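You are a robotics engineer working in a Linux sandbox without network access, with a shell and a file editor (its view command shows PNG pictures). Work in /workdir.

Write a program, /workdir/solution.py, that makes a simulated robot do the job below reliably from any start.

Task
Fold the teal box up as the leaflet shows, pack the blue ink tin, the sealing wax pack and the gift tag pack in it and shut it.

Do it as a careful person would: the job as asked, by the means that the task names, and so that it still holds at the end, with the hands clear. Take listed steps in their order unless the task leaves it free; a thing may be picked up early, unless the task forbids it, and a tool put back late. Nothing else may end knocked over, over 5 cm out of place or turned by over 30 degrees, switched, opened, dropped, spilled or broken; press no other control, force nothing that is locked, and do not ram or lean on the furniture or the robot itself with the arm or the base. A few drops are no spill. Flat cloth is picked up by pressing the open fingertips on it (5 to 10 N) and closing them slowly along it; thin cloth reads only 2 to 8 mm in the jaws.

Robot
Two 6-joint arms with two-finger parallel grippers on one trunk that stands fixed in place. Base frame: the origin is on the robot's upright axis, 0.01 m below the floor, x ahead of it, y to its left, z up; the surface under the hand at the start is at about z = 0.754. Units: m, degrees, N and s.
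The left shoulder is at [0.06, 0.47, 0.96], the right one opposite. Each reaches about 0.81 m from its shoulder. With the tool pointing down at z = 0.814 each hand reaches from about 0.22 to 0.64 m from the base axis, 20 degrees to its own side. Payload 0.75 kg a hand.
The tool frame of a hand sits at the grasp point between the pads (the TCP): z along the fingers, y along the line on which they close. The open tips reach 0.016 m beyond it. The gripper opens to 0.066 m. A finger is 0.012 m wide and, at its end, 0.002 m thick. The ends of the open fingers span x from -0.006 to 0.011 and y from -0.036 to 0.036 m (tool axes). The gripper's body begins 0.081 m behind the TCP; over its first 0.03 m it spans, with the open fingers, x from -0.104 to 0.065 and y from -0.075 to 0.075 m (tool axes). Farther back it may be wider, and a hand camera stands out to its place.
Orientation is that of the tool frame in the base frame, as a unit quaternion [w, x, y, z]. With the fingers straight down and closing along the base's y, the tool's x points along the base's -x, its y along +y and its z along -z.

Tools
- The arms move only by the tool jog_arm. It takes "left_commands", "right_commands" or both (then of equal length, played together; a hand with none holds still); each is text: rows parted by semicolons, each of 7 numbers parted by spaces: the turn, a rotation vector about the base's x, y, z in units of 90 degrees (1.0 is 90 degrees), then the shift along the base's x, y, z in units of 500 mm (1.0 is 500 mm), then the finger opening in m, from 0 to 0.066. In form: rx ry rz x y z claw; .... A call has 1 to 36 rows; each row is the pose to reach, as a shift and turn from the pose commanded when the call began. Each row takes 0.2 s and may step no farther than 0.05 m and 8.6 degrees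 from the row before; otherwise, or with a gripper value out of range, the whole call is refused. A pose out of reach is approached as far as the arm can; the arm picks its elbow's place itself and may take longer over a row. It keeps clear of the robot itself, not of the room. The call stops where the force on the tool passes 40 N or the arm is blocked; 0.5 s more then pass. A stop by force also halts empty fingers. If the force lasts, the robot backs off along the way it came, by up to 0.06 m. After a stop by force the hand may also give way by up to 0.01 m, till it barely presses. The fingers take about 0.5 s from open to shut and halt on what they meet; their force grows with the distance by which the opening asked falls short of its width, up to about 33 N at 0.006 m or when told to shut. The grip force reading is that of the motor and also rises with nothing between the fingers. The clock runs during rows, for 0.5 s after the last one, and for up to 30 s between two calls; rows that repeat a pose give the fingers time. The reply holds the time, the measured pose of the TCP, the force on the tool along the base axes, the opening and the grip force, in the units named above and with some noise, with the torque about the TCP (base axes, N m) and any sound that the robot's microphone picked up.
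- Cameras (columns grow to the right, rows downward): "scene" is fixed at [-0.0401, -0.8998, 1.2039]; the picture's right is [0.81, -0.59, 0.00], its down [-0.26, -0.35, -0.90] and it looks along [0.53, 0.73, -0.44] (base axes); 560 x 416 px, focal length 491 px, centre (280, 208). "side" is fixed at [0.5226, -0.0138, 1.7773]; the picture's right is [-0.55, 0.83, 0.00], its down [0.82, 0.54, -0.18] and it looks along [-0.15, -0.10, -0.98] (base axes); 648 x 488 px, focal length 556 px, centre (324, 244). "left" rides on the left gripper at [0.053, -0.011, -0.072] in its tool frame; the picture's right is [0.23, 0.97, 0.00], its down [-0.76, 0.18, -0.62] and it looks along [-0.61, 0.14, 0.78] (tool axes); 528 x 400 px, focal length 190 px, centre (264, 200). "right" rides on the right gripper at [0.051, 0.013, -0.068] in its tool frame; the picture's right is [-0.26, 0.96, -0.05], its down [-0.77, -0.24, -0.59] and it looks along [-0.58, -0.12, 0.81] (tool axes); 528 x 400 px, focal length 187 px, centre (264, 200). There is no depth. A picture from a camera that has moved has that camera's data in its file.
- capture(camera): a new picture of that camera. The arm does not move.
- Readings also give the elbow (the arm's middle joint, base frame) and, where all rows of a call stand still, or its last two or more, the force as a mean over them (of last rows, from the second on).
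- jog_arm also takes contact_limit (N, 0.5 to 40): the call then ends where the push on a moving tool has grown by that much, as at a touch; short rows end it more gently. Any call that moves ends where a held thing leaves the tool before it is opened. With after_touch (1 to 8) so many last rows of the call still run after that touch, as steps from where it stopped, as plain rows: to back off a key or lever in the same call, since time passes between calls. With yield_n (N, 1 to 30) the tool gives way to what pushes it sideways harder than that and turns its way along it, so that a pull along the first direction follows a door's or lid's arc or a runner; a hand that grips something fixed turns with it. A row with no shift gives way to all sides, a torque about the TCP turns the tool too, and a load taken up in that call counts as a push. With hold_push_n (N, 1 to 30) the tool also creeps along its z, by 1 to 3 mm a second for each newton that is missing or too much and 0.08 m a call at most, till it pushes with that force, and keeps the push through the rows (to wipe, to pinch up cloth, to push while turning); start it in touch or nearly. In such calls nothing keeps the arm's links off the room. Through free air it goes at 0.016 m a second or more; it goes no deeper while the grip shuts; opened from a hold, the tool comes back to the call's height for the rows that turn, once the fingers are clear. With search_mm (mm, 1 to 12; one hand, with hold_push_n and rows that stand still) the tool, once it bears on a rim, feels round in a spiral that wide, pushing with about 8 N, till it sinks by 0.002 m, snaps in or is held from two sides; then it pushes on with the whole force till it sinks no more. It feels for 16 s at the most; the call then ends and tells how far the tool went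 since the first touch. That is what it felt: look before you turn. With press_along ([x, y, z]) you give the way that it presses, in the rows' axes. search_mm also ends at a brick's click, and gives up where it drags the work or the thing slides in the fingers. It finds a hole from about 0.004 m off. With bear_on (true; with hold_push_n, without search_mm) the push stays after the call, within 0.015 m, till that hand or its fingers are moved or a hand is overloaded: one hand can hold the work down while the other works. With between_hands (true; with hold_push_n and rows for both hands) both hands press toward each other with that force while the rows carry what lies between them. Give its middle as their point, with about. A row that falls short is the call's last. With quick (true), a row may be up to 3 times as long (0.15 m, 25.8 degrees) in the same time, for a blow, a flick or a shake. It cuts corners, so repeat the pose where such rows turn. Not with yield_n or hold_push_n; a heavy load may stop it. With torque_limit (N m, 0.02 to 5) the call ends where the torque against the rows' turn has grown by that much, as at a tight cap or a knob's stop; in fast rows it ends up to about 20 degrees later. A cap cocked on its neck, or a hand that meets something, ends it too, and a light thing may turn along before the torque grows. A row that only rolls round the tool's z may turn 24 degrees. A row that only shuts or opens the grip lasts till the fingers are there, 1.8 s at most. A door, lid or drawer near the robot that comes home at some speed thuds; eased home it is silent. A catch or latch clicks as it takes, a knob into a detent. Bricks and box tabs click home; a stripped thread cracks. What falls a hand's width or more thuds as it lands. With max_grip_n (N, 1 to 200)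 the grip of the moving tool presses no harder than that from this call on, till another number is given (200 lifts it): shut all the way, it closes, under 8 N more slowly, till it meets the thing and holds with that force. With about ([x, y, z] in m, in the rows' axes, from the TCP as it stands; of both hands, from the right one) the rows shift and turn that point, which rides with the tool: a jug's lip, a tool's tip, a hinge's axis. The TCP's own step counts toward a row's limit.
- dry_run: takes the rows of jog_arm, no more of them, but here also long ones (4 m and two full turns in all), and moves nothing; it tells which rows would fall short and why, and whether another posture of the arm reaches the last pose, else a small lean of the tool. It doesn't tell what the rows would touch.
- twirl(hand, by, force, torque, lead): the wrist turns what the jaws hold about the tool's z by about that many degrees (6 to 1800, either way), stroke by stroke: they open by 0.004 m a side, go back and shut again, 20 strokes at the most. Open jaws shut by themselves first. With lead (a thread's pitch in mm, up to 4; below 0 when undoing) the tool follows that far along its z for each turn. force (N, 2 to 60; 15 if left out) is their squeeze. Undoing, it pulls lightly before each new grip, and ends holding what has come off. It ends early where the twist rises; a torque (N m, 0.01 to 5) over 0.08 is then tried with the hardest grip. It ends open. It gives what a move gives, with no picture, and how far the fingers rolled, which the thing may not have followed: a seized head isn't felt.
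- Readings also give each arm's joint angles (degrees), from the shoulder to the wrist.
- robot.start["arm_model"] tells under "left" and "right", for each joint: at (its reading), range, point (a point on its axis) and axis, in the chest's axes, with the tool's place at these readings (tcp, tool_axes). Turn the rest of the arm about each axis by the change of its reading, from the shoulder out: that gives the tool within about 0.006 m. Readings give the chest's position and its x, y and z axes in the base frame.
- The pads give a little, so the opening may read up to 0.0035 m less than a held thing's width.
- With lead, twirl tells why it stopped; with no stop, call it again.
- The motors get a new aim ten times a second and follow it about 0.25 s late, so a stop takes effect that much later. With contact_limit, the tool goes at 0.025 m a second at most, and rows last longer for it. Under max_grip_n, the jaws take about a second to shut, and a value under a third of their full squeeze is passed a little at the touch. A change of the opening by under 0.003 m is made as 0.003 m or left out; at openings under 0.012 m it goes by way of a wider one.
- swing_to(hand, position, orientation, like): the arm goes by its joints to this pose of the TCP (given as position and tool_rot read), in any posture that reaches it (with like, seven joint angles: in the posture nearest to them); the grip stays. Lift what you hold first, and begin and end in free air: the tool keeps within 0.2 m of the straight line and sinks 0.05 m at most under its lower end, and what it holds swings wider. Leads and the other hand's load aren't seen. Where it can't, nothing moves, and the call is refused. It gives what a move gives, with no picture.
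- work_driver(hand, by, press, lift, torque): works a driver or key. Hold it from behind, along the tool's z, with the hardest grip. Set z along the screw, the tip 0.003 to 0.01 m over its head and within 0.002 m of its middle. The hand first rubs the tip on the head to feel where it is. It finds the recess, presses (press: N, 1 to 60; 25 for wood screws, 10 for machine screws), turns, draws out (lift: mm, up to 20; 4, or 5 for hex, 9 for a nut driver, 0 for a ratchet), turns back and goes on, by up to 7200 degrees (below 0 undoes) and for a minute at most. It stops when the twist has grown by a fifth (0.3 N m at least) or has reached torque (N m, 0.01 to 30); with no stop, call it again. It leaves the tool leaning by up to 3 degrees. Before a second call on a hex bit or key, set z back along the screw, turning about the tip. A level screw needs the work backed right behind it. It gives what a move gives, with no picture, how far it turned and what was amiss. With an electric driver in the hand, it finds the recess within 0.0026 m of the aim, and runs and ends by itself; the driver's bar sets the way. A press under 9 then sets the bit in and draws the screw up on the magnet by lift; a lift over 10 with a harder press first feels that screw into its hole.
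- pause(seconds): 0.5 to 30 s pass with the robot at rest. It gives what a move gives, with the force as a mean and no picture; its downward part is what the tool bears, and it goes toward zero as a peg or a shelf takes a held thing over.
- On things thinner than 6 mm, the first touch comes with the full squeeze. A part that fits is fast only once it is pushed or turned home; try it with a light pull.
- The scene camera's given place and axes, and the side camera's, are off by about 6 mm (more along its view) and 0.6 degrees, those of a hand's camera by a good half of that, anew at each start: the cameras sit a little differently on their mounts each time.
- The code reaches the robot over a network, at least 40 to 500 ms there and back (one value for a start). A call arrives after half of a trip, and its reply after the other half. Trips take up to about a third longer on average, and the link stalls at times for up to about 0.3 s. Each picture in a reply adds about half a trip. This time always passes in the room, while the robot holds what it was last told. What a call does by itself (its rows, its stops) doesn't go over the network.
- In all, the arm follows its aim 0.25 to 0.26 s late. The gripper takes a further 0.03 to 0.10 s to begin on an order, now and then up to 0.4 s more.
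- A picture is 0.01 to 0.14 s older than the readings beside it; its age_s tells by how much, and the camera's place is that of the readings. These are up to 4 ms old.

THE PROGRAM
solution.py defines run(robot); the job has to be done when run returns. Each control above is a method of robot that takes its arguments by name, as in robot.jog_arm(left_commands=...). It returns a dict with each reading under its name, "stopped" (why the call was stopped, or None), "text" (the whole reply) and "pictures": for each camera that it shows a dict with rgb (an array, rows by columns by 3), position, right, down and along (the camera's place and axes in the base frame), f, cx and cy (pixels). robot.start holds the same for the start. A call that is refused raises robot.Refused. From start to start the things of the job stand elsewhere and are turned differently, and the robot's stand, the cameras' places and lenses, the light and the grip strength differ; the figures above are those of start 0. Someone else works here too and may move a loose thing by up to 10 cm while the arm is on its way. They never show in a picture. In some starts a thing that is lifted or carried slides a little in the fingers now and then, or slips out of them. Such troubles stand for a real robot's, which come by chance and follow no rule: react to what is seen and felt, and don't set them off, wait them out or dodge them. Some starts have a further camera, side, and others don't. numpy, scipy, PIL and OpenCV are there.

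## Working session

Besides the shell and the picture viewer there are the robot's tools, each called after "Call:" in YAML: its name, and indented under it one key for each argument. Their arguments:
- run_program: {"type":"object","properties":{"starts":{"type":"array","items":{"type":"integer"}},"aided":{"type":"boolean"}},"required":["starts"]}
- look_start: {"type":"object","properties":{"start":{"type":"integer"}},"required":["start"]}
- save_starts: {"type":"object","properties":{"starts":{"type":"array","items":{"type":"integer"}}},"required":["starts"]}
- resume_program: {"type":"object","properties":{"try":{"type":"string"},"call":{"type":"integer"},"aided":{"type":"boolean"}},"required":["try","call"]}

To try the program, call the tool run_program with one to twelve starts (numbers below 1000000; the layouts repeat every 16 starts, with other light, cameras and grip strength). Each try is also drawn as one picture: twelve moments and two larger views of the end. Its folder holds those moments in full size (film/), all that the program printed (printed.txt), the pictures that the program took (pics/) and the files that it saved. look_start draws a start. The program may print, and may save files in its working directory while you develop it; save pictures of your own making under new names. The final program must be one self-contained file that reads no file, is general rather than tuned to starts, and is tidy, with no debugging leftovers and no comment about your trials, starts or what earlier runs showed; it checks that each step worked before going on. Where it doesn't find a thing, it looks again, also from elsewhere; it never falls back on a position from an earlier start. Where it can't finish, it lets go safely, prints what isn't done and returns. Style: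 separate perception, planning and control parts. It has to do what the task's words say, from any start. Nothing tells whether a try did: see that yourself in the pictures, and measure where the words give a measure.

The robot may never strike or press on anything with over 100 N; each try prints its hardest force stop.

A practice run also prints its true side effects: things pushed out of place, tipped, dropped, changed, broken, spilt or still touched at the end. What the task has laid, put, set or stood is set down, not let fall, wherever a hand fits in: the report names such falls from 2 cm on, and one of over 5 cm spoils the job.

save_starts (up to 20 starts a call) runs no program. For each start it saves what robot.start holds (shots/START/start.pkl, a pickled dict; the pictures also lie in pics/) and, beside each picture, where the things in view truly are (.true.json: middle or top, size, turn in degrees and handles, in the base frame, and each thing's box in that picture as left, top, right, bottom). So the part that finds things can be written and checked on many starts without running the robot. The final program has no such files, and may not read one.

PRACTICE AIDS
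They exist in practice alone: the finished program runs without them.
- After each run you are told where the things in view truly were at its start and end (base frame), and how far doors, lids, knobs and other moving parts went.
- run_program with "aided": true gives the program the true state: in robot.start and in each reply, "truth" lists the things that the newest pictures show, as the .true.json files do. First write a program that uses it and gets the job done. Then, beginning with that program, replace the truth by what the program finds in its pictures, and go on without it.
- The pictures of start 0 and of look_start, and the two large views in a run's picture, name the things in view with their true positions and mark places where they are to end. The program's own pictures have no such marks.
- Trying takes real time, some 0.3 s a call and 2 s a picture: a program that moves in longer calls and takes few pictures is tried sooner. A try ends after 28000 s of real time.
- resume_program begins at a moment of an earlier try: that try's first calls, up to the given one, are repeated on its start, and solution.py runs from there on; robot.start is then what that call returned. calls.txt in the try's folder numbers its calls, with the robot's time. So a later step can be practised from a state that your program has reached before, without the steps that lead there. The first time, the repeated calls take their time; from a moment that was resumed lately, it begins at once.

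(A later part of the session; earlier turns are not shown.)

View /workdir/tmp/all_side.png

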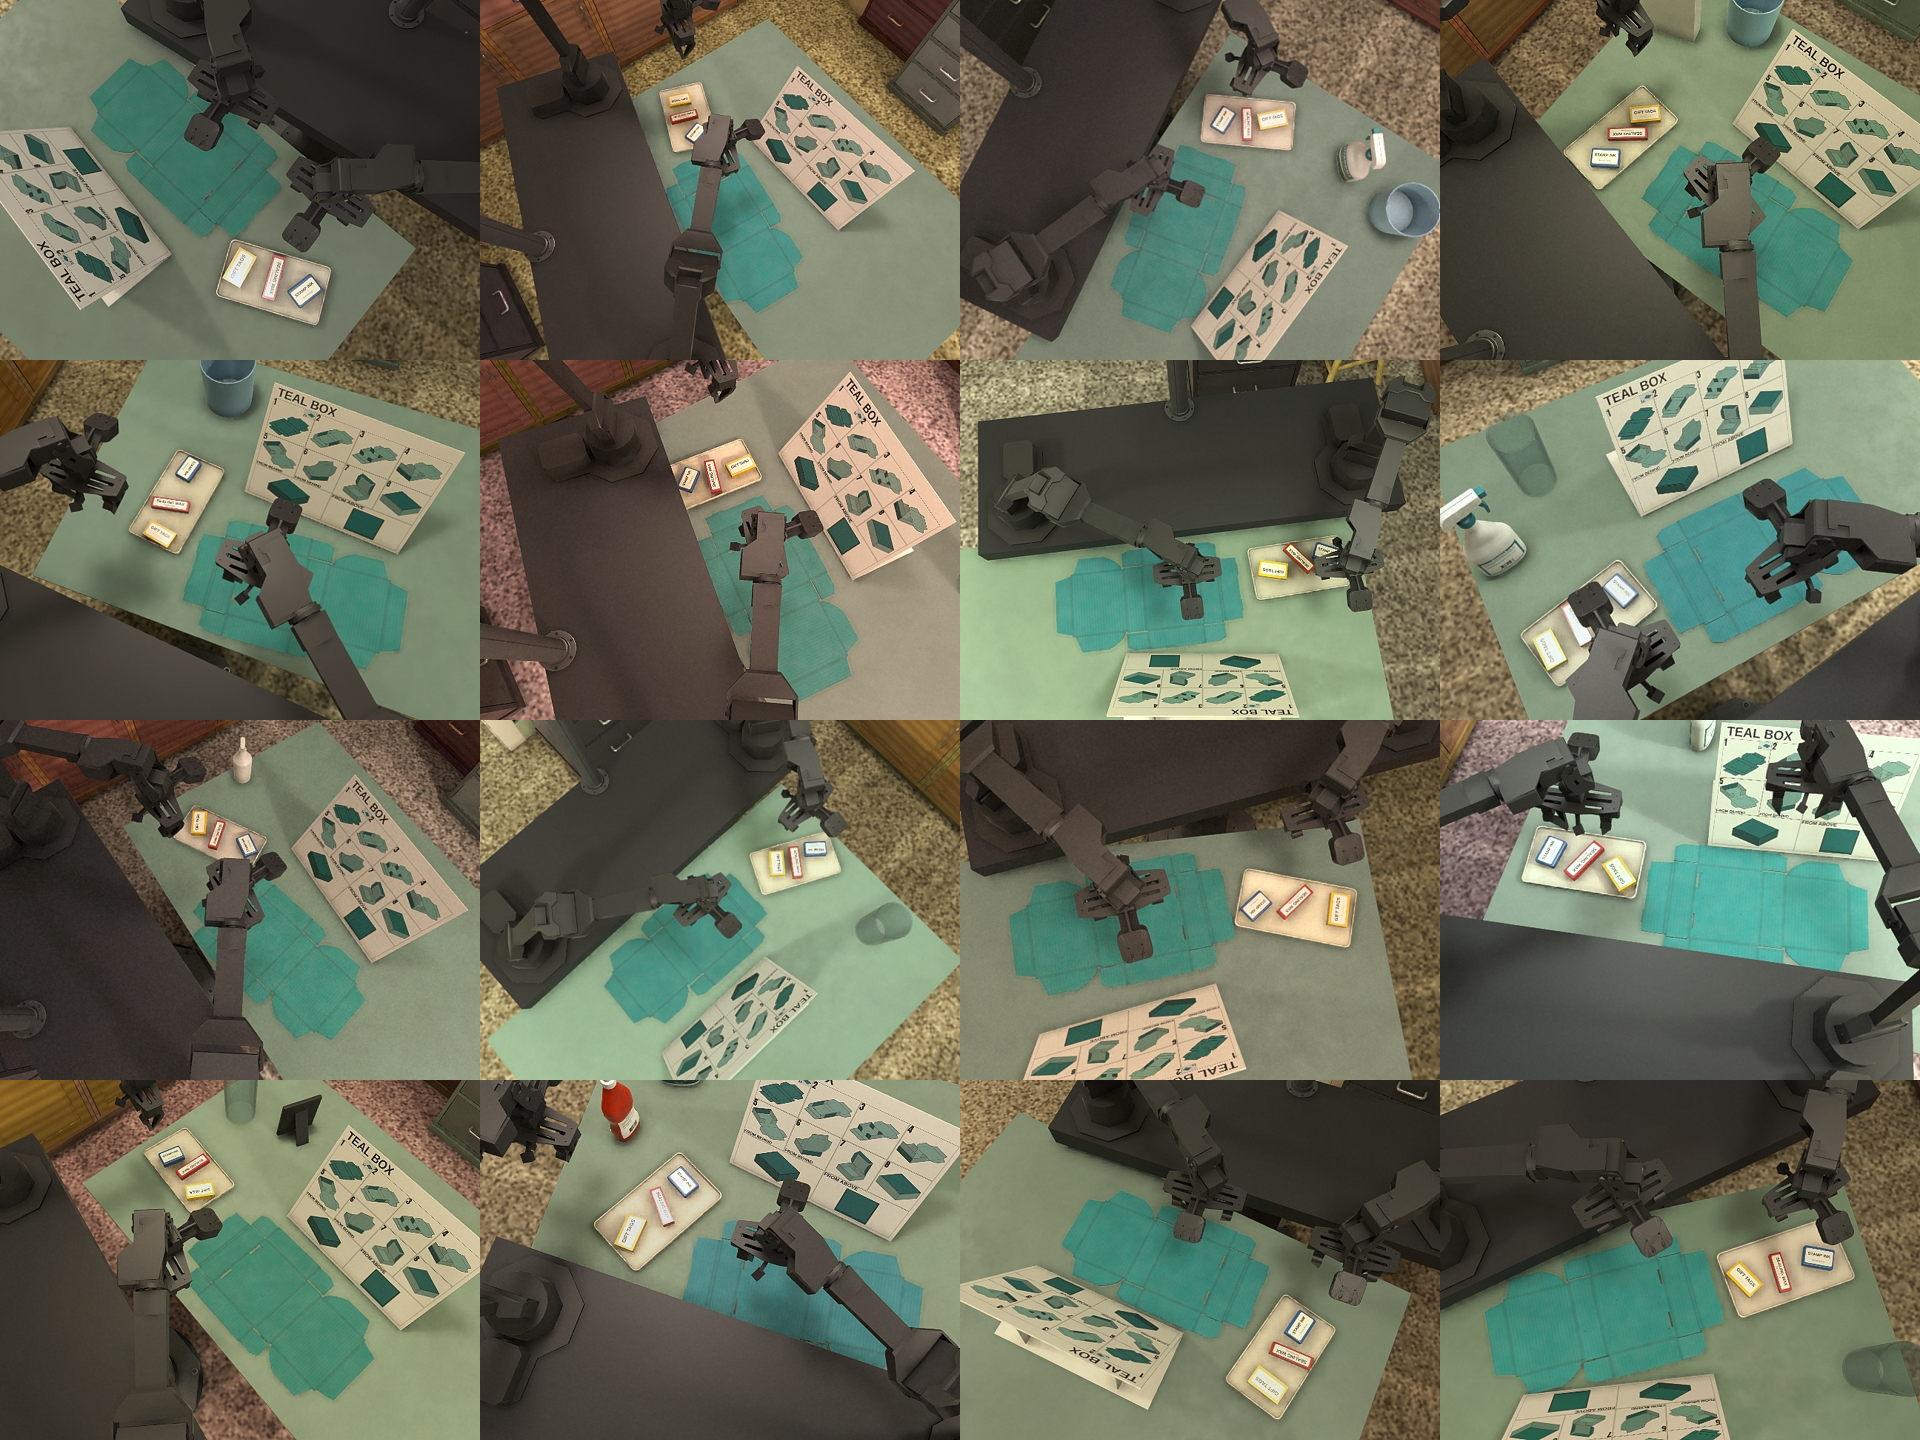

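View /workdir/tmp/all_scene.png

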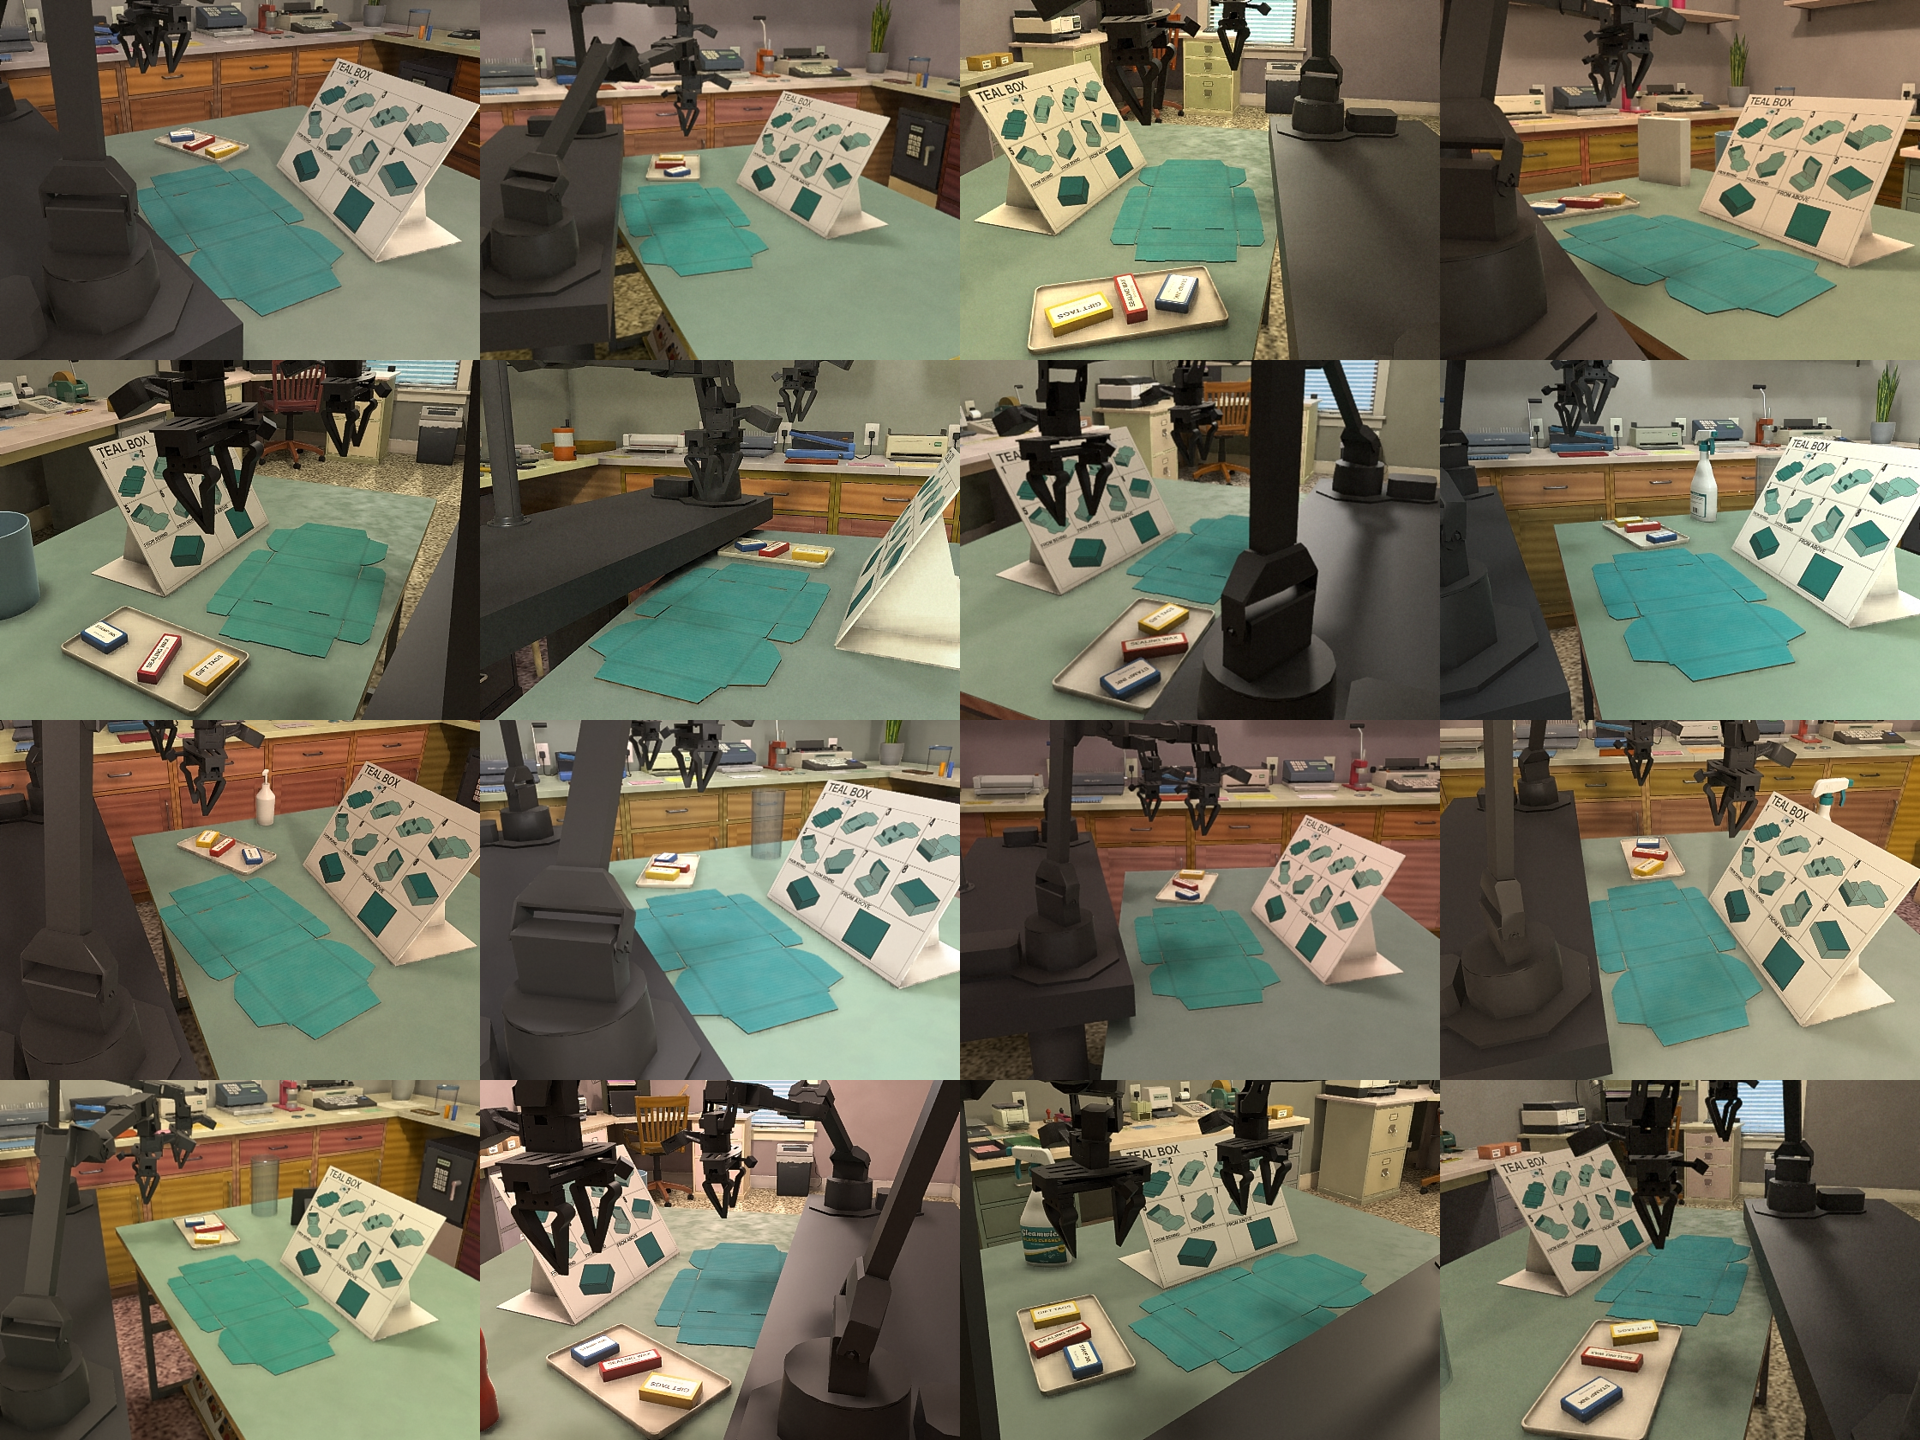

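```bash
cd /workdir; python3 -c "
from PIL import Image
im=Image.open('shots/4/pics/000_side.png').crop((320,20,640,270)).resize((1600,1250),Image.LANCZOS); im.save('tmp/leaf.png')
"; python3 -c "import mujoco" ; pip list 2>/dev/null | head -50; which gcc g++ cc
```

```text
which: no gcc in (/usr/local/sbin:/usr/local/bin:/usr/sbin:/usr/bin:/sbin:/bin)
which: no g++ in (/usr/local/sbin:/usr/local/bin:/usr/sbin:/usr/bin:/sbin:/bin)
which: no cc in (/usr/local/sbin:/usr/local/bin:/usr/sbin:/usr/bin:/sbin:/bin)
```

View /workdir/tmp/leaf.png

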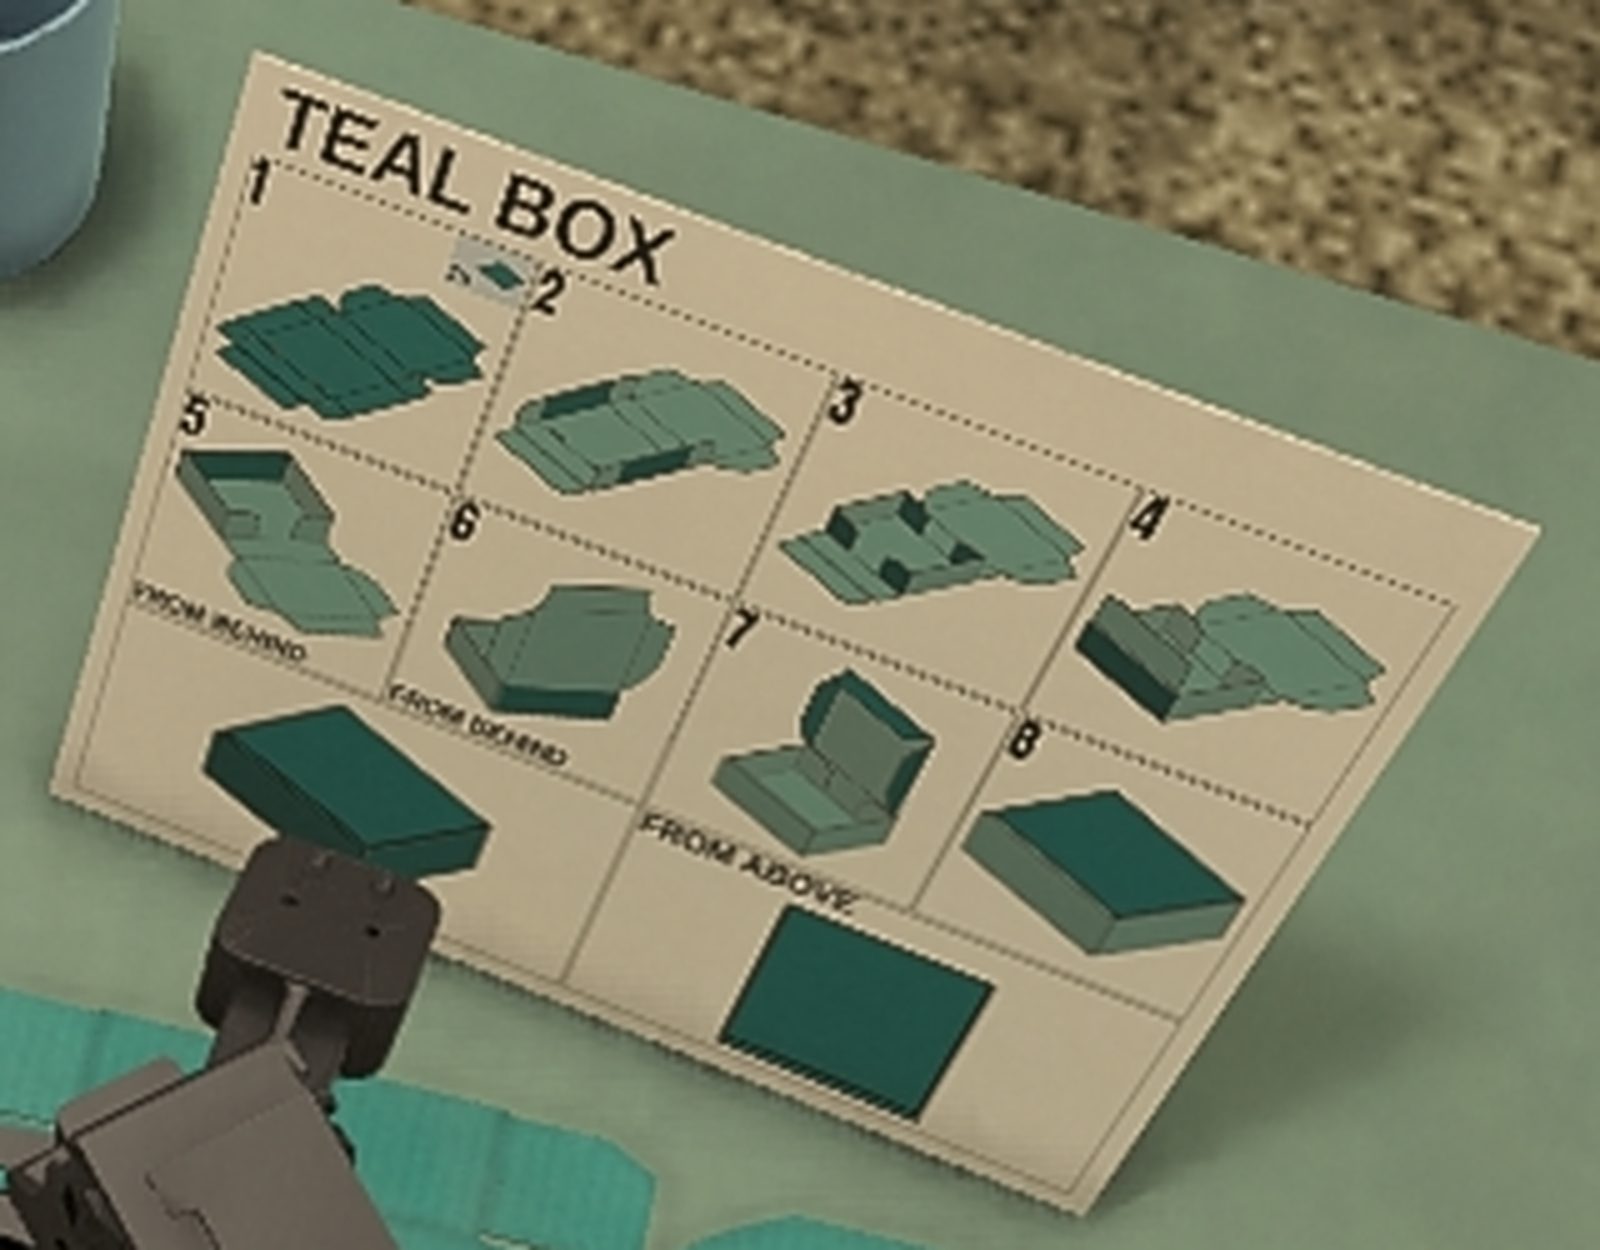

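```bash
cd /workdir; python3 --version; for m in numpy scipy cv2 PIL matplotlib mujoco numba sklearn torch; do python3 -c "import $m; print('$m', $m.__version__)" 2>&1 | tail -1; done
```

```text
Python 3.13.15
numpy 2.3.5
scipy 1.16.1
cv2 4.12.0
PIL 12.3.0
ModuleNotFoundError: No module named 'matplotlib'
mujoco 3.10.0
ModuleNotFoundError: No module named 'numba'
ModuleNotFoundError: No module named 'sklearn'
ModuleNotFoundError: No module named 'torch'
```

```bash
cd /workdir; cat > tmp/geo.py <<'E'
import json,glob,numpy as np,collections
acc=collections.defaultdict(lambda: collections.defaultdict(list))
for i in range(16):
    T={}
    for f in glob.glob(f'shots/{i}/pics/*.true.json'):
        for t in json.load(open(f))['things']: T[t['name']]=t
    b=T['teal box']; c=np.array(b['centre'])
    v=np.array(T['teal box inner wall']['handles'][0])-np.array(T['teal box back wall']['centre']); v/=np.linalg.norm(v)
    R=np.array([[v[1],-v[0],0],[v[0],v[1],0],[0,0,1]])
    for n,t in T.items():
        if n.startswith('teal box') or n=='box leaflet':
            for k in ['centre','pivot','top']:
                if k in t: acc[n][k].append(R@(np.array(t[k])-c))
            if 'handles' in t: acc[n]['handle'].append(R@(np.array(t['handles'][0])-c))
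            if 'axis' in t: acc[n]['axis'].append(R@np.array(t['axis'])/1000)
            if 'shut_open' in t: acc[n]['so'].append(np.array(t['shut_open'])/1000)
for n in sorted(acc):
    print(n,{k:(np.round(np.mean(v,0)*1000,1).tolist(),len(v)) for k,v in acc[n].items()})
E
python3 tmp/geo.py
```

```text
box leaflet {'centre': ([258.4, -47.9, 131.5], 2)}
teal box {'centre': ([0.0, 0.0, 0.0], 16)}
teal box back wall {'centre': ([0.1, -108.4, 0.0], 16), 'pivot': ([0.1, -81.8, 0.0], 16), 'axis': ([-1.0, -0.0, 0.0], 16), 'so': ([90.0, 0.0], 16)}
teal box front wall {'centre': ([-0.0, 108.3, 0.0], 16), 'pivot': ([0.0, 81.5, 0.0], 16), 'axis': ([1.0, 0.0, 0.0], 16), 'so': ([90.0, 0.0], 16)}
teal box inner wall {'centre': ([0.0, 167.5, 0.0], 16), 'pivot': ([0.1, 141.3, 0.0], 16), 'handle': ([0.1, 185.7, 0.0], 16), 'axis': ([1.0, 0.0, 0.0], 16), 'so': ([90.0, 0.0], 16)}
teal box inside {'top': ([0.1, -1.8, 1.8], 16)}
teal box left back ear {'centre': ([120.6, -107.7, 0.0], 12), 'pivot': ([121.4, -78.4, 0.0], 12), 'handle': ([110.0, -130.2, 0.0], 12), 'axis': ([-1.0, 0.0, 0.0], 12), 'so': ([90.0, 0.0], 12)}
teal box left front ear {'centre': ([120.5, 107.5, 0.0], 16), 'pivot': ([121.4, 78.3, 0.0], 16), 'handle': ([110.2, 130.2, 0.0], 16), 'axis': ([1.0, 0.0, 0.0], 16), 'so': ([90.0, 0.0], 16)}
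teal box left lid wing {'centre': ([110.5, -214.5, 0.0], 1), 'pivot': ([89.6, -211.8, 0.0], 1), 'handle': ([127.1, -227.0, 0.0], 1), 'axis': ([-0.0, -1.0, 0.0], 1), 'so': ([90.0, 0.0], 1)}
teal box left side {'centre': ([120.6, -0.0, 0.0], 15), 'pivot': ([94.1, 0.0, 0.0], 15), 'axis': ([0.0, -1.0, 0.0], 15), 'so': ([90.0, 0.0], 15)}
teal box lid {'centre': ([0.3, -211.9, 0.0], 2), 'pivot': ([-0.1, -135.2, 0.0], 2), 'axis': ([-1.0, 0.0, 0.0], 2), 'so': ([90.0, 0.0], 2)}
teal box right back ear {'centre': ([-120.4, -107.6, 0.0], 14), 'pivot': ([-121.1, -78.2, 0.0], 14), 'handle': ([-116.2, -130.3, 0.0], 14), 'axis': ([-1.0, -0.0, 0.0], 14), 'so': ([90.0, 0.0], 14)}
teal box right front ear {'centre': ([-120.5, 107.5, 0.0], 14), 'pivot': ([-121.2, 78.2, 0.0], 14), 'handle': ([-116.1, 130.1, 0.0], 14), 'axis': ([1.0, 0.0, 0.0], 14), 'so': ([90.0, 0.0], 14)}
teal box right lid wing {'centre': ([-109.9, -214.9, 0.0], 2), 'pivot': ([-89.1, -211.2, 0.0], 2), 'handle': ([-126.3, -227.2, 0.0], 2), 'axis': ([-0.0, 1.0, 0.0], 2), 'so': ([90.0, 0.0], 2)}
teal box right side {'centre': ([-120.5, 0.0, 0.0], 15), 'pivot': ([-94.0, -0.1, 0.0], 15), 'axis': ([-0.0, 1.0, 0.0], 15), 'so': ([90.0, 0.0], 15)}
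teal box wall top {'centre': ([0.1, 138.1, 0.0], 16), 'pivot': ([0.1, 134.5, 0.0], 16), 'axis': ([1.0, 0.0, 0.0], 16), 'so': ([90.0, 0.0], 16)}
```

```bash
cd /workdir
cat > tmp/ortho.py <<'E'
import json,glob,numpy as np,pickle,cv2
acc=[]
for i in range(16):
    T={}
    for f in glob.glob(f'shots/{i}/pics/*.true.json'):
        for t in json.load(open(f))['things']: T[t['name']]=t
    b=T['teal box']; c=np.array(b['centre'])
    v=np.array(T['teal box inner wall']['handles'][0])-np.array(T['teal box back wall']['centre']); v/=np.linalg.norm(v)
    R=np.array([[v[1],-v[0],0],[v[0],v[1],0],[0,0,1]])
    d=pickle.load(open(f'shots/{i}/start.pkl','rb'))
    p=d['pictures']['side']
    X,Y=np.meshgrid(np.arange(0.4,-0.3,-0.0025),np.arange(0.55,-0.55,-0.0025),indexing='ij')
    P=np.stack([X,Y,0*X+0.0015],-1)@R+c-p['position']
    z=P@p['along'];u=p['cx']+p['f']*(P@p['right'])/z-.5;w=p['cy']+p['f']*(P@p['down'])/z-.5
    acc.append(cv2.remap(p['rgb'],u.astype('f4'),w.astype('f4'),cv2.INTER_LINEAR))
S=np.vstack([np.hstack(acc[k*4:k*4+4]) for k in range(4)])
cv2.imwrite('tmp/ortho.png',S[...,::-1])
E
python3 tmp/ortho.py
cat > solution.py <<'E'
import time, os, sys
def run(robot):
    print(os.getcwd(), sys.version)
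    print([k for k in robot.start])
    t=time.time()
    r=robot.jog_arm(right_commands="0 0 0 0 0 -0.08 0.066; 0 0 0 0 0 -0.16 0.066; 0 0 0 0 0 -0.24 0.066;0 0 0 0 0 -0.32 0.066")
    print(time.time()-t, r['text'], list(r['pictures']), [k for k in r]); t=time.time()
    r=robot.capture(camera='right')
    print(time.time()-t, r['text'], list(r['pictures']), [k for k in r]); t=time.time()
    print(r.get('truth'))
    r=robot.jog_arm(right_commands="0 0 0 0 0 0 0.0")
    print(time.time()-t, r['text'], list(r['pictures'])); t=time.time()
    r=robot.capture(camera='right')
    r=robot.dry_run(right_commands="0 0 0 1 0 0 0.0")
    print(time.time()-t, r); t=time.time()
    r=robot.pause(seconds=5)
    print(time.time()-t, r['text'], list(r['pictures'])); t=time.time()
    r=robot.jog_arm(right_commands=";".join(f"0 0 0 0 0 {-0.02*i} 0.0" for i in range(1,21)),contact_limit=6)
    print(time.time()-t, r['text'], list(r['pictures'])); t=time.time()
    r=robot.capture(camera='right')
    r=robot.jog_arm(right_commands="0 0 0 0 0 0 0.0")
    print(time.time()-t, r['text'], list(r['pictures'])); t=time.time()
    r=robot.jog_arm(right_commands="0 0 0 0 0 0.08 0.0")
    print(time.time()-t, r['text'], list(r['pictures'])); t=time.time()
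E
```

```text
(no output)
```

View /workdir/tmp/ortho.png

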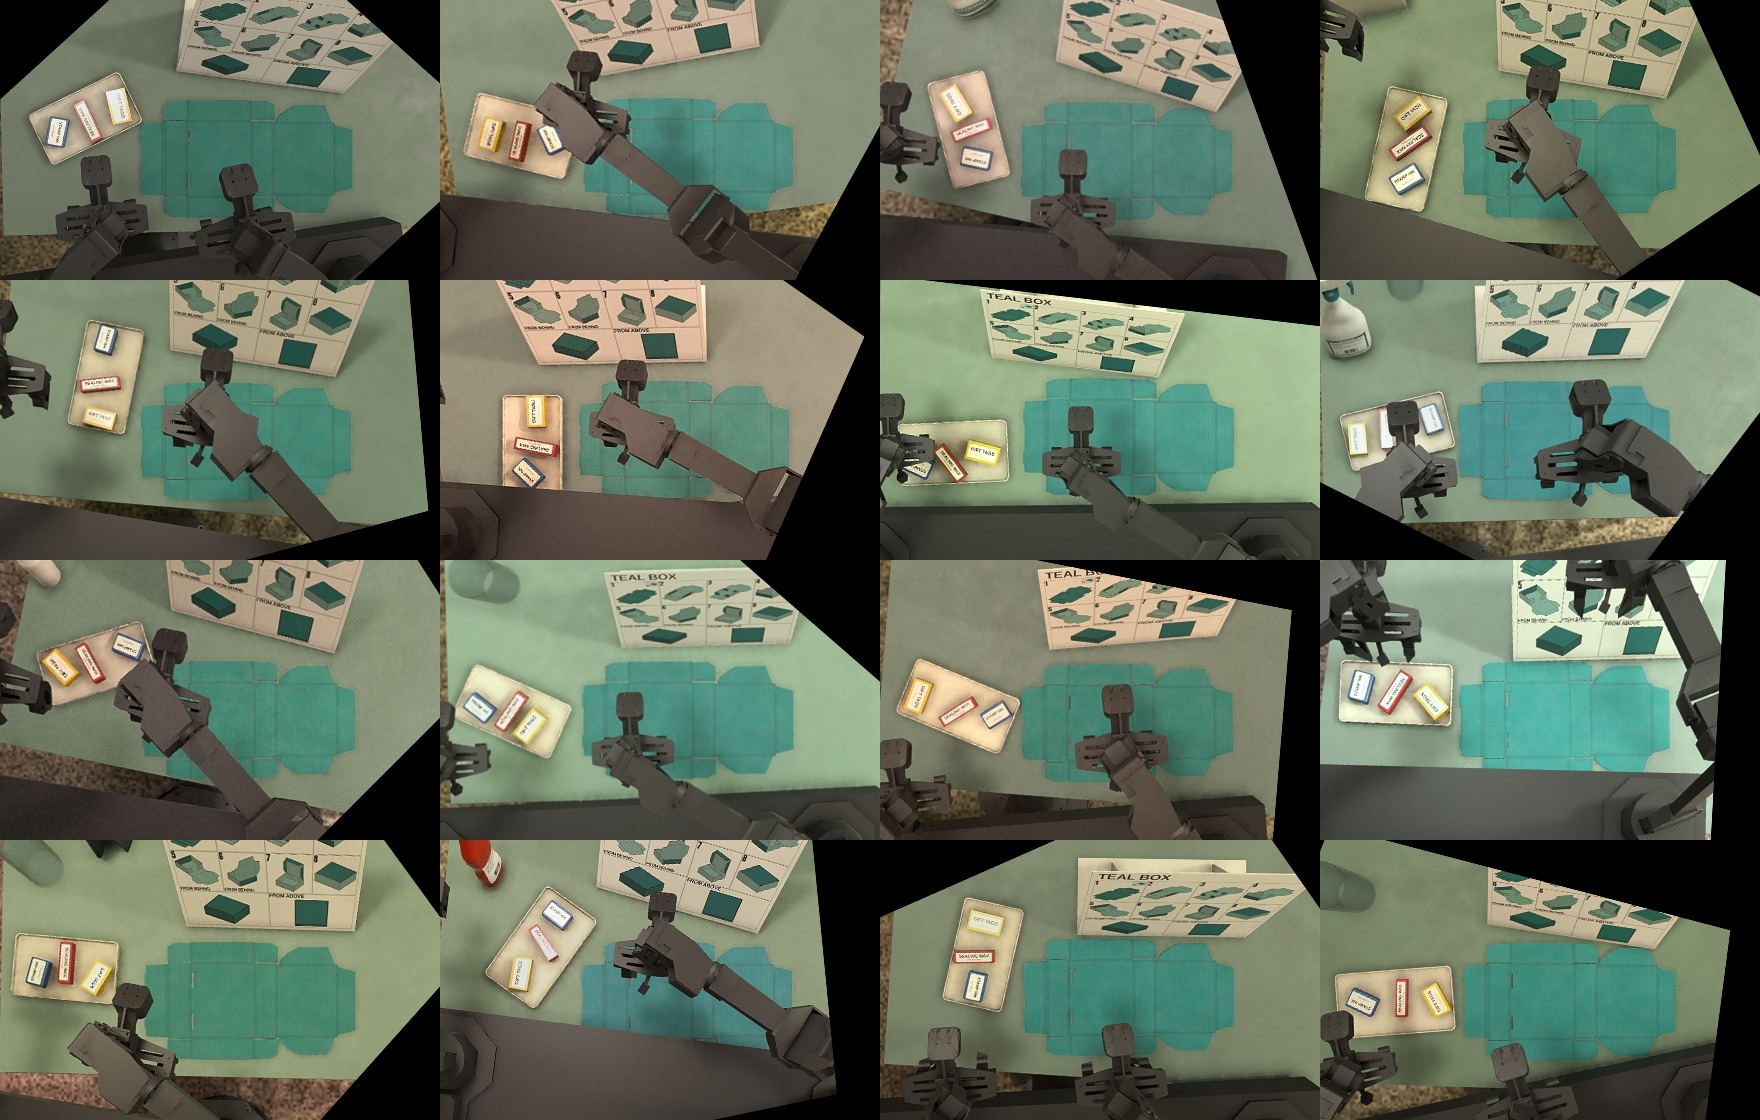

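Call:
run_program:
  starts: [1]
  aided: true

```text
start 1: the program ran to its end; ended at 14 s after 10 calls; force stops 0; side effects: none; picture: runs/002_start1/film.png
truly, at the start (base frame, m): teal box middle [0.333, -0.059, 0.753], turned -173.0 degrees; blue ink tin middle [0.344, 0.212, 0.765], turned 32.0 degrees; teal box inside top [0.333, -0.061, 0.755], turned -173.0 degrees; sealing wax pack middle [0.328, 0.29, 0.766], turned -6.0 degrees; gift tag pack middle [0.337, 0.364, 0.764], turned 171.0 degrees; teal box front wall middle [0.32, 0.048, 0.753], turned to -0.0 degrees (shut 90.0, open 0.0); teal box wall top middle [0.317, 0.078, 0.753], turned to -0.0 degrees (shut 90.0, open 0.0); teal box left front ear middle [0.44, 0.062, 0.753], turned to -0.0 degrees (shut 90.0, open 0.0); teal box inner wall middle [0.313, 0.107, 0.753], turned to -0.0 degrees (shut 90.0, open 0.0); teal box left side middle [0.453, -0.045, 0.753], turned to 0.0 degrees (shut 90.0, open 0.0); teal box right front ear middle [0.201, 0.033, 0.753], turned to -0.0 degrees (shut 90.0, open 0.0); teal box right side middle [0.213, -0.073, 0.753], turned to 0.0 degrees (shut 90.0, open 0.0); teal box back wall middle [0.346, -0.167, 0.753], turned to -0.0 degrees (shut 90.0, open 0.0); teal box left back ear middle [0.465, -0.152, 0.753], turned to 0.0 degrees (shut 90.0, open 0.0); teal box right back ear middle [0.226, -0.18, 0.753], turned to 0.0 degrees (shut 90.0, open 0.0); picking tray middle [0.342, 0.292, 0.758], turned -7.0 degrees
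truly, at the end (base frame, m): teal box middle [0.333, -0.059, 0.753], turned -173.0 degrees; blue ink tin middle [0.344, 0.212, 0.765], turned 32.0 degrees; teal box inside top [0.333, -0.061, 0.755], turned -173.0 degrees; sealing wax pack middle [0.328, 0.29, 0.766], turned -6.0 degrees; gift tag pack middle [0.337, 0.364, 0.764], turned 171.0 degrees; teal box front wall middle [0.32, 0.048, 0.753], turned to 0.0 degrees (shut 90.0, open 0.0); teal box wall top middle [0.317, 0.078, 0.753], turned to -0.0 degrees (shut 90.0, open 0.0); teal box left front ear middle [0.44, 0.062, 0.753], turned to 0.0 degrees (shut 90.0, open 0.0); teal box left side middle [0.453, -0.045, 0.753], turned to 0.0 degrees (shut 90.0, open 0.0); teal box inner wall middle [0.313, 0.107, 0.753], turned to -0.0 degrees (shut 90.0, open 0.0); teal box right front ear middle [0.201, 0.033, 0.753], turned to 0.0 degrees (shut 90.0, open 0.0); teal box right side middle [0.213, -0.073, 0.753], turned to 0.0 degrees (shut 90.0, open 0.0); teal box back wall middle [0.346, -0.167, 0.753], turned to -0.0 degrees (shut 90.0, open 0.0); teal box left back ear middle [0.465, -0.152, 0.753], turned to 0.0 degrees (shut 90.0, open 0.0); teal box right back ear middle [0.226, -0.18, 0.753], turned to 0.0 degrees (shut 90.0, open 0.0); teal box lid middle [0.358, -0.269, 0.753], turned to 0.0 degrees (shut 90.0, open 0.0)
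truly, parts that move: teal box front wall turns from 90 (shut) to 0 (open) degrees: -0 at the start, -0 to -0 on the way, 0 at the end; teal box wall top turns from 90 (shut) to 0 (open) degrees: -0 at the start, -0 to -0 on the way, -0 at the end; teal box left front ear turns from 90 (shut) to 0 (open) degrees: -0 at the start, -0 to -0 on the way, 0 at the end; teal box inner wall turns from 90 (shut) to 0 (open) degrees: -0 at the start, -0 to -0 on the way, -0 at the end; teal box left side turns from 90 (shut) to 0 (open) degrees: 0 at the start, 0 to 0 on the way, 0 at the end; teal box right front ear turns from 90 (shut) to 0 (open) degrees: -0 at the start, -0 to -0 on the way, 0 at the end; teal box right side turns from 90 (shut) to 0 (open) degrees: 0 at the start, 0 to 0 on the way, 0 at the end; teal box back wall turns from 90 (shut) to 0 (open) degrees: -0 at the start, -0 to -0 on the way, -0 at the end
0.003]
left_contact_force: [-0.6, -0.2, -0.5]
left_ft_torque: [0.03, 0.02, 0.01]
left_width: 0.0661
left_grasp_force: 0.1
left_joint angles: [25.6, -3.8, 0.0, 93.9, 0.2, 91.0, 25.4]
left_elbow: [0.0959, 0.453, 1.2631]
right_position: [0.3481, 0.0012, 0.7737]
right_tool_rot: [-0.002, -0.005, 1.0, -0.004]
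right_contact_force: [0.2, 1.1, 3.2]
right_ft_torque: [-0.02, -0.01, 0.01]
right_width: 0.0
right_grasp_force: 25.6
right_joint angles: [58.6, 53.9, 0.0, 58.7, 0.0, 68.1, 57.9]
right_elbow: [0.205, -0.2329, 1.089]
right joints allow a turn about the tool's z of: [110.0, -230.0]
chest position: [-0.0001, 0.0, 0.96]
chest axes: [[1.0, 0.0, 0.0], [0.0, 1.0, 0.0], [0.0, 0.0, 1.0]]
stopped in row 4 (right hand): the force on the tool changed by as much as was asked; the commanded pose now lies on the row's line, as far along as the tool got []
2.0441884994506836 t: 12.6
left_position: [0.3623, 0.3243, 1.063]
left_tool_rot: [-0.01, 0.002, 1.0, 0.003]
left_contact_force: [0.5, -0.5, 0.7]
left_mean force: [-0.32, 0.13, 0.09]
left_ft_torque: [0.04, -0.01, 0.02]
left_width: 0.0661
left_grasp_force: 0.1
left_joint angles: [25.6, -3.8, 0.0, 93.9, 0.2, 91.0, 25.4]
left_elbow: [0.0959, 0.453, 1.2631]
right_position: [0.3481, 0.0012, 0.7737]
right_tool_rot: [-0.002, -0.005, 1.0, -0.004]
right_contact_force: [-0.8, 1.5, 2.0]
right_mean force: [0.25, 0.6, 2.05]
right_ft_torque: [0.04, -0.08, 0.02]
right_width: 0.0
right_grasp_force: 26.2
right_joint angles: [58.6, 53.9, 0.0, 58.7, 0.0, 68.1, 57.9]
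right_elbow: [0.205, -0.2329, 1.089]
right joints allow a turn about the tool's z of: [110.0, -230.0]
chest position: [-0.0001, 0.0, 0.96]
chest axes: [[1.0, 0.0, 0.0], [0.0, 1.0, 0.0], [0.0, 0.0, 1.0]] []
1.2400801181793213 t: 13.4
left_position: [0.3624, 0.3243, 1.063]
left_tool_rot: [-0.01, 0.002, 1.0, 0.003]
left_contact_force: [1.2, -0.8, 0.2]
left_ft_torque: [0.06, 0.04, 0.04]
left_width: 0.0661
left_grasp_force: 0.1
left_joint angles: [25.6, -3.8, 0.0, 93.9, 0.2, 91.0, 25.4]
left_elbow: [0.0959, 0.453, 1.2631]
right_position: [0.3467, -0.0018, 0.8001]
right_tool_rot: [-0.009, -0.004, 1.0, -0.015]
right_contact_force: [0.5, 1.2, -2.9]
right_ft_torque: [-0.01, -0.06, -0.02]
right_width: 0.0
right_grasp_force: 25.9
right_joint angles: [58.5, 51.9, 0.0, 57.4, 0.0, 72.8, 57.9]
right_elbow: [0.202, -0.237, 1.098]
right joints allow a turn about the tool's z of: [110.0, -230.0]
chest position: [-0.0001, 0.0, 0.96]
chest axes: [[1.0, 0.0, 0.0], [0.0, 1.0, 0.0], [0.0, 0.0, 1.0]] []
```

```bash
cd /workdir; ls runs runs/002_start1 runs/002_start1/*/; cat runs/002_start1/calls.txt; grep -v -E "^(left_|chest)" runs/002_start1/printed.txt | cut -c1-700 | head -90
```

```text
runs:
002_start1

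runs/002_start1:
calls.txt
film
film.png
pics
printed.txt
solution.py

runs/002_start1/film/:
00_0s.png
01_0s.png
02_0s.png
03_9s.png
04_9s.png
05_9s.png
06_9s.png
07_9s.png
08_9s.png
09_14s.png
10_14s.png
11_14s.png

runs/002_start1/pics/:
000_left.json
000_left.png
000_right.json
000_right.png
000_scene.json
000_scene.png
000_side.json
000_side.png
002_right.json
002_right.png
004_right.json
004_right.png
009_right.json
009_right.png
1 1.4 s jog_arm
2 1.6 s capture
3 2.9 s jog_arm
4 3.1 s capture
5 3.4 s dry_run
6 9.1 s pause
7 11.4 s jog_arm
8 11.6 s capture
9 12.6 s jog_arm
10 13.4 s jog_arm
/workdir/runs/002_start1 3.13.15 (main, Aug  5 2026, 12:25:43) [GCC 15.3.0]
['stopped', 'text', 't', 'left_position', 'left_tool_rot', 'left_contact_force', 'left_ft_torque', 'left_width', 'left_grasp_force', 'left_joint angles', 'left_elbow', 'right_position', 'right_tool_rot', 'right_contact_force', 'right_ft_torque', 'right_width', 'right_grasp_force', 'right_joint angles', 'right_elbow', 'chest position', 'chest axes', 'truth', 'pictures', 'arm_model']
1.0228242874145508 t: 1.4
right_position: [0.3478, 0.001, 0.8006]
right_tool_rot: [-0.003, -0.006, 1.0, -0.004]
right_contact_force: [0.4, 0.2, 2.2]
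right_ft_torque: [-0.05, 0.01, -0.01]
right_width: 0.0661
right_grasp_force: 0.2
right_joint angles: [58.5, 51.4, 0.0, 58.1, 0.1, 71.2, 57.7]
right_elbow: [0.2019, -0.2379, 1.1011]
right joints allow a turn about the tool's z of: [110.0, -230.0]
0.5103185176849365 taken ['right'] ['stopped', 'text', 'taken', 'truth', 'pictures']
[{'name': 'teal box', 'centre': [0.333, -0.059, 0.753], 'size': [0.188, 0.163, 0.003], 'yaw': -173.0, 'tilt': 0, 'foot_top_z': [0.752, 0.755]}, {'name': 'blue ink tin', 'centre': [0.344, 0.212, 0.765], 'size': [0.072, 0.049, 0.018], 'yaw': 32.0, 'tilt': 0, 'foot_top_z': [0.756, 0.774]}, {'name': 'teal box inside', 'top': [0.333, -0.061, 0.755], 'size': [0.161, 0.126], 'yaw': -173.0}, {'name': 'sealing wax pack', 'centre': [0.328, 0.29, 0.766], 'size': [0.098, 0.03, 0.019], 'yaw': -6.0, 'tilt': 0, 'foot_top_z': [0.756, 0.775]}, {'name': 'gift tag pack', 'centre': [0.337, 0.364, 0.764], 'size': [0.079, 0.046, 0.017], 'yaw': 171.0, 'tilt': 0, 'foot_top_z': [0.756, 0.773]}, {'name': 'teal box fr
0.9228882789611816 t: 2.9
right_position: [0.3474, 0.0009, 0.798]
right_tool_rot: [-0.004, -0.005, 1.0, -0.003]
right_contact_force: [-1.1, -0.2, 1.8]
right_mean force: [0.27, 0.82, 1.82]
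right_ft_torque: [0.01, -0.1, -0.08]
right_width: 0.0
right_grasp_force: 25.4
right_joint angles: [58.5, 51.5, 0.0, 58.5, 0.2, 70.7, 57.9]
right_elbow: [0.202, -0.238, 1.1]
right joints allow a turn about the tool's z of: [110.0, -230.0]
0.8621752262115479 {'stopped': None, 'text': 'right hand would fall short: row 1 (row 1: joint 2 at its end (1 is at the shoulder); short by 0.416 m and 0.0 degrees; no clear posture reaches the last pose from here)', 'right hand would fall short': 'row 1 (row 1: joint 2 at its end (1 is at the shoulder); short by 0.416 m and 0.0 degrees; no clear posture reaches the last pose from here)', 'truth': [{'name': 'teal box', 'centre': [0.333, -0.059, 0.753], 'size': [0.188, 0.163, 0.003], 'yaw': -173.0, 'tilt': 0, 'foot_top_z': [0.752, 0.755]}, {'name': 'blue ink tin', 'centre': [0.344, 0.212, 0.765], 'size': [0.072, 0.049, 0.018], 'yaw': 32.0, 'tilt': 0, 'foot_top_z': [0.756, 0.774]}, {'name': '
4.299609661102295 t: 9.1
right_position: [0.3474, 0.0009, 0.798]
right_tool_rot: [-0.004, -0.005, 1.0, -0.003]
right_contact_force: [-2.2, -1.4, 0.9]
right_mean force: [-2.04, -2.58, 1.48]
right_ft_torque: [0.02, -0.08, -0.07]
right_width: 0.0
right_grasp_force: 25.7
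right_joint angles: [58.5, 51.5, 0.0, 58.5, 0.3, 70.7, 57.9]
right_elbow: [0.202, -0.238, 1.1]
2.7338829040527344 t: 11.4
right_position: [0.3481, 0.0012, 0.7737]
right_tool_rot: [-0.002, -0.005, 1.0, -0.004]
right_contact_force: [0.2, 1.1, 3.2]
right_ft_torque: [-0.02, -0.01, 0.01]
right_width: 0.0
right_grasp_force: 25.6
right_joint angles: [58.6, 53.9, 0.0, 58.7, 0.0, 68.1, 57.9]
right_elbow: [0.205, -0.2329, 1.089]
right joints allow a turn about the tool's z of: [110.0, -230.0]
stopped in row 4 (right hand): the force on the tool changed by as much as was asked; the commanded pose now lies on the row's line, as far along as the tool got []
2.0441884994506836 t: 12.6
right_position: [0.3481, 0.0012, 0.7737]
right_tool_rot: [-0.002, -0.005, 1.0, -0.004]
right_contact_force: [-0.8, 1.5, 2.0]
right_mean force: [0.25, 0.6, 2.05]
right_ft_torque: [0.04, -0.08, 0.02]
right_width: 0.0
right_grasp_force: 26.2
right_joint angles: [58.6, 53.9, 0.0, 58.7, 0.0, 68.1, 57.9]
right_elbow: [0.205, -0.2329, 1.089]
right joints allow a turn about the tool's z of: [110.0, -230.0]
1.2400801181793213 t: 13.4
right_position: [0.3467, -0.0018, 0.8001]
right_tool_rot: [-0.009, -0.004, 1.0, -0.015]
right_contact_force: [0.5, 1.2, -2.9]
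right_ft_torque: [-0.01, -0.06, -0.02]
right_width: 0.0
right_grasp_force: 25.9
right_joint angles: [58.5, 51.9, 0.0, 57.4, 0.0, 72.8, 57.9]
right_elbow: [0.202, -0.237, 1.098]
right joints allow a turn about the tool's z of: [110.0, -230.0]
```

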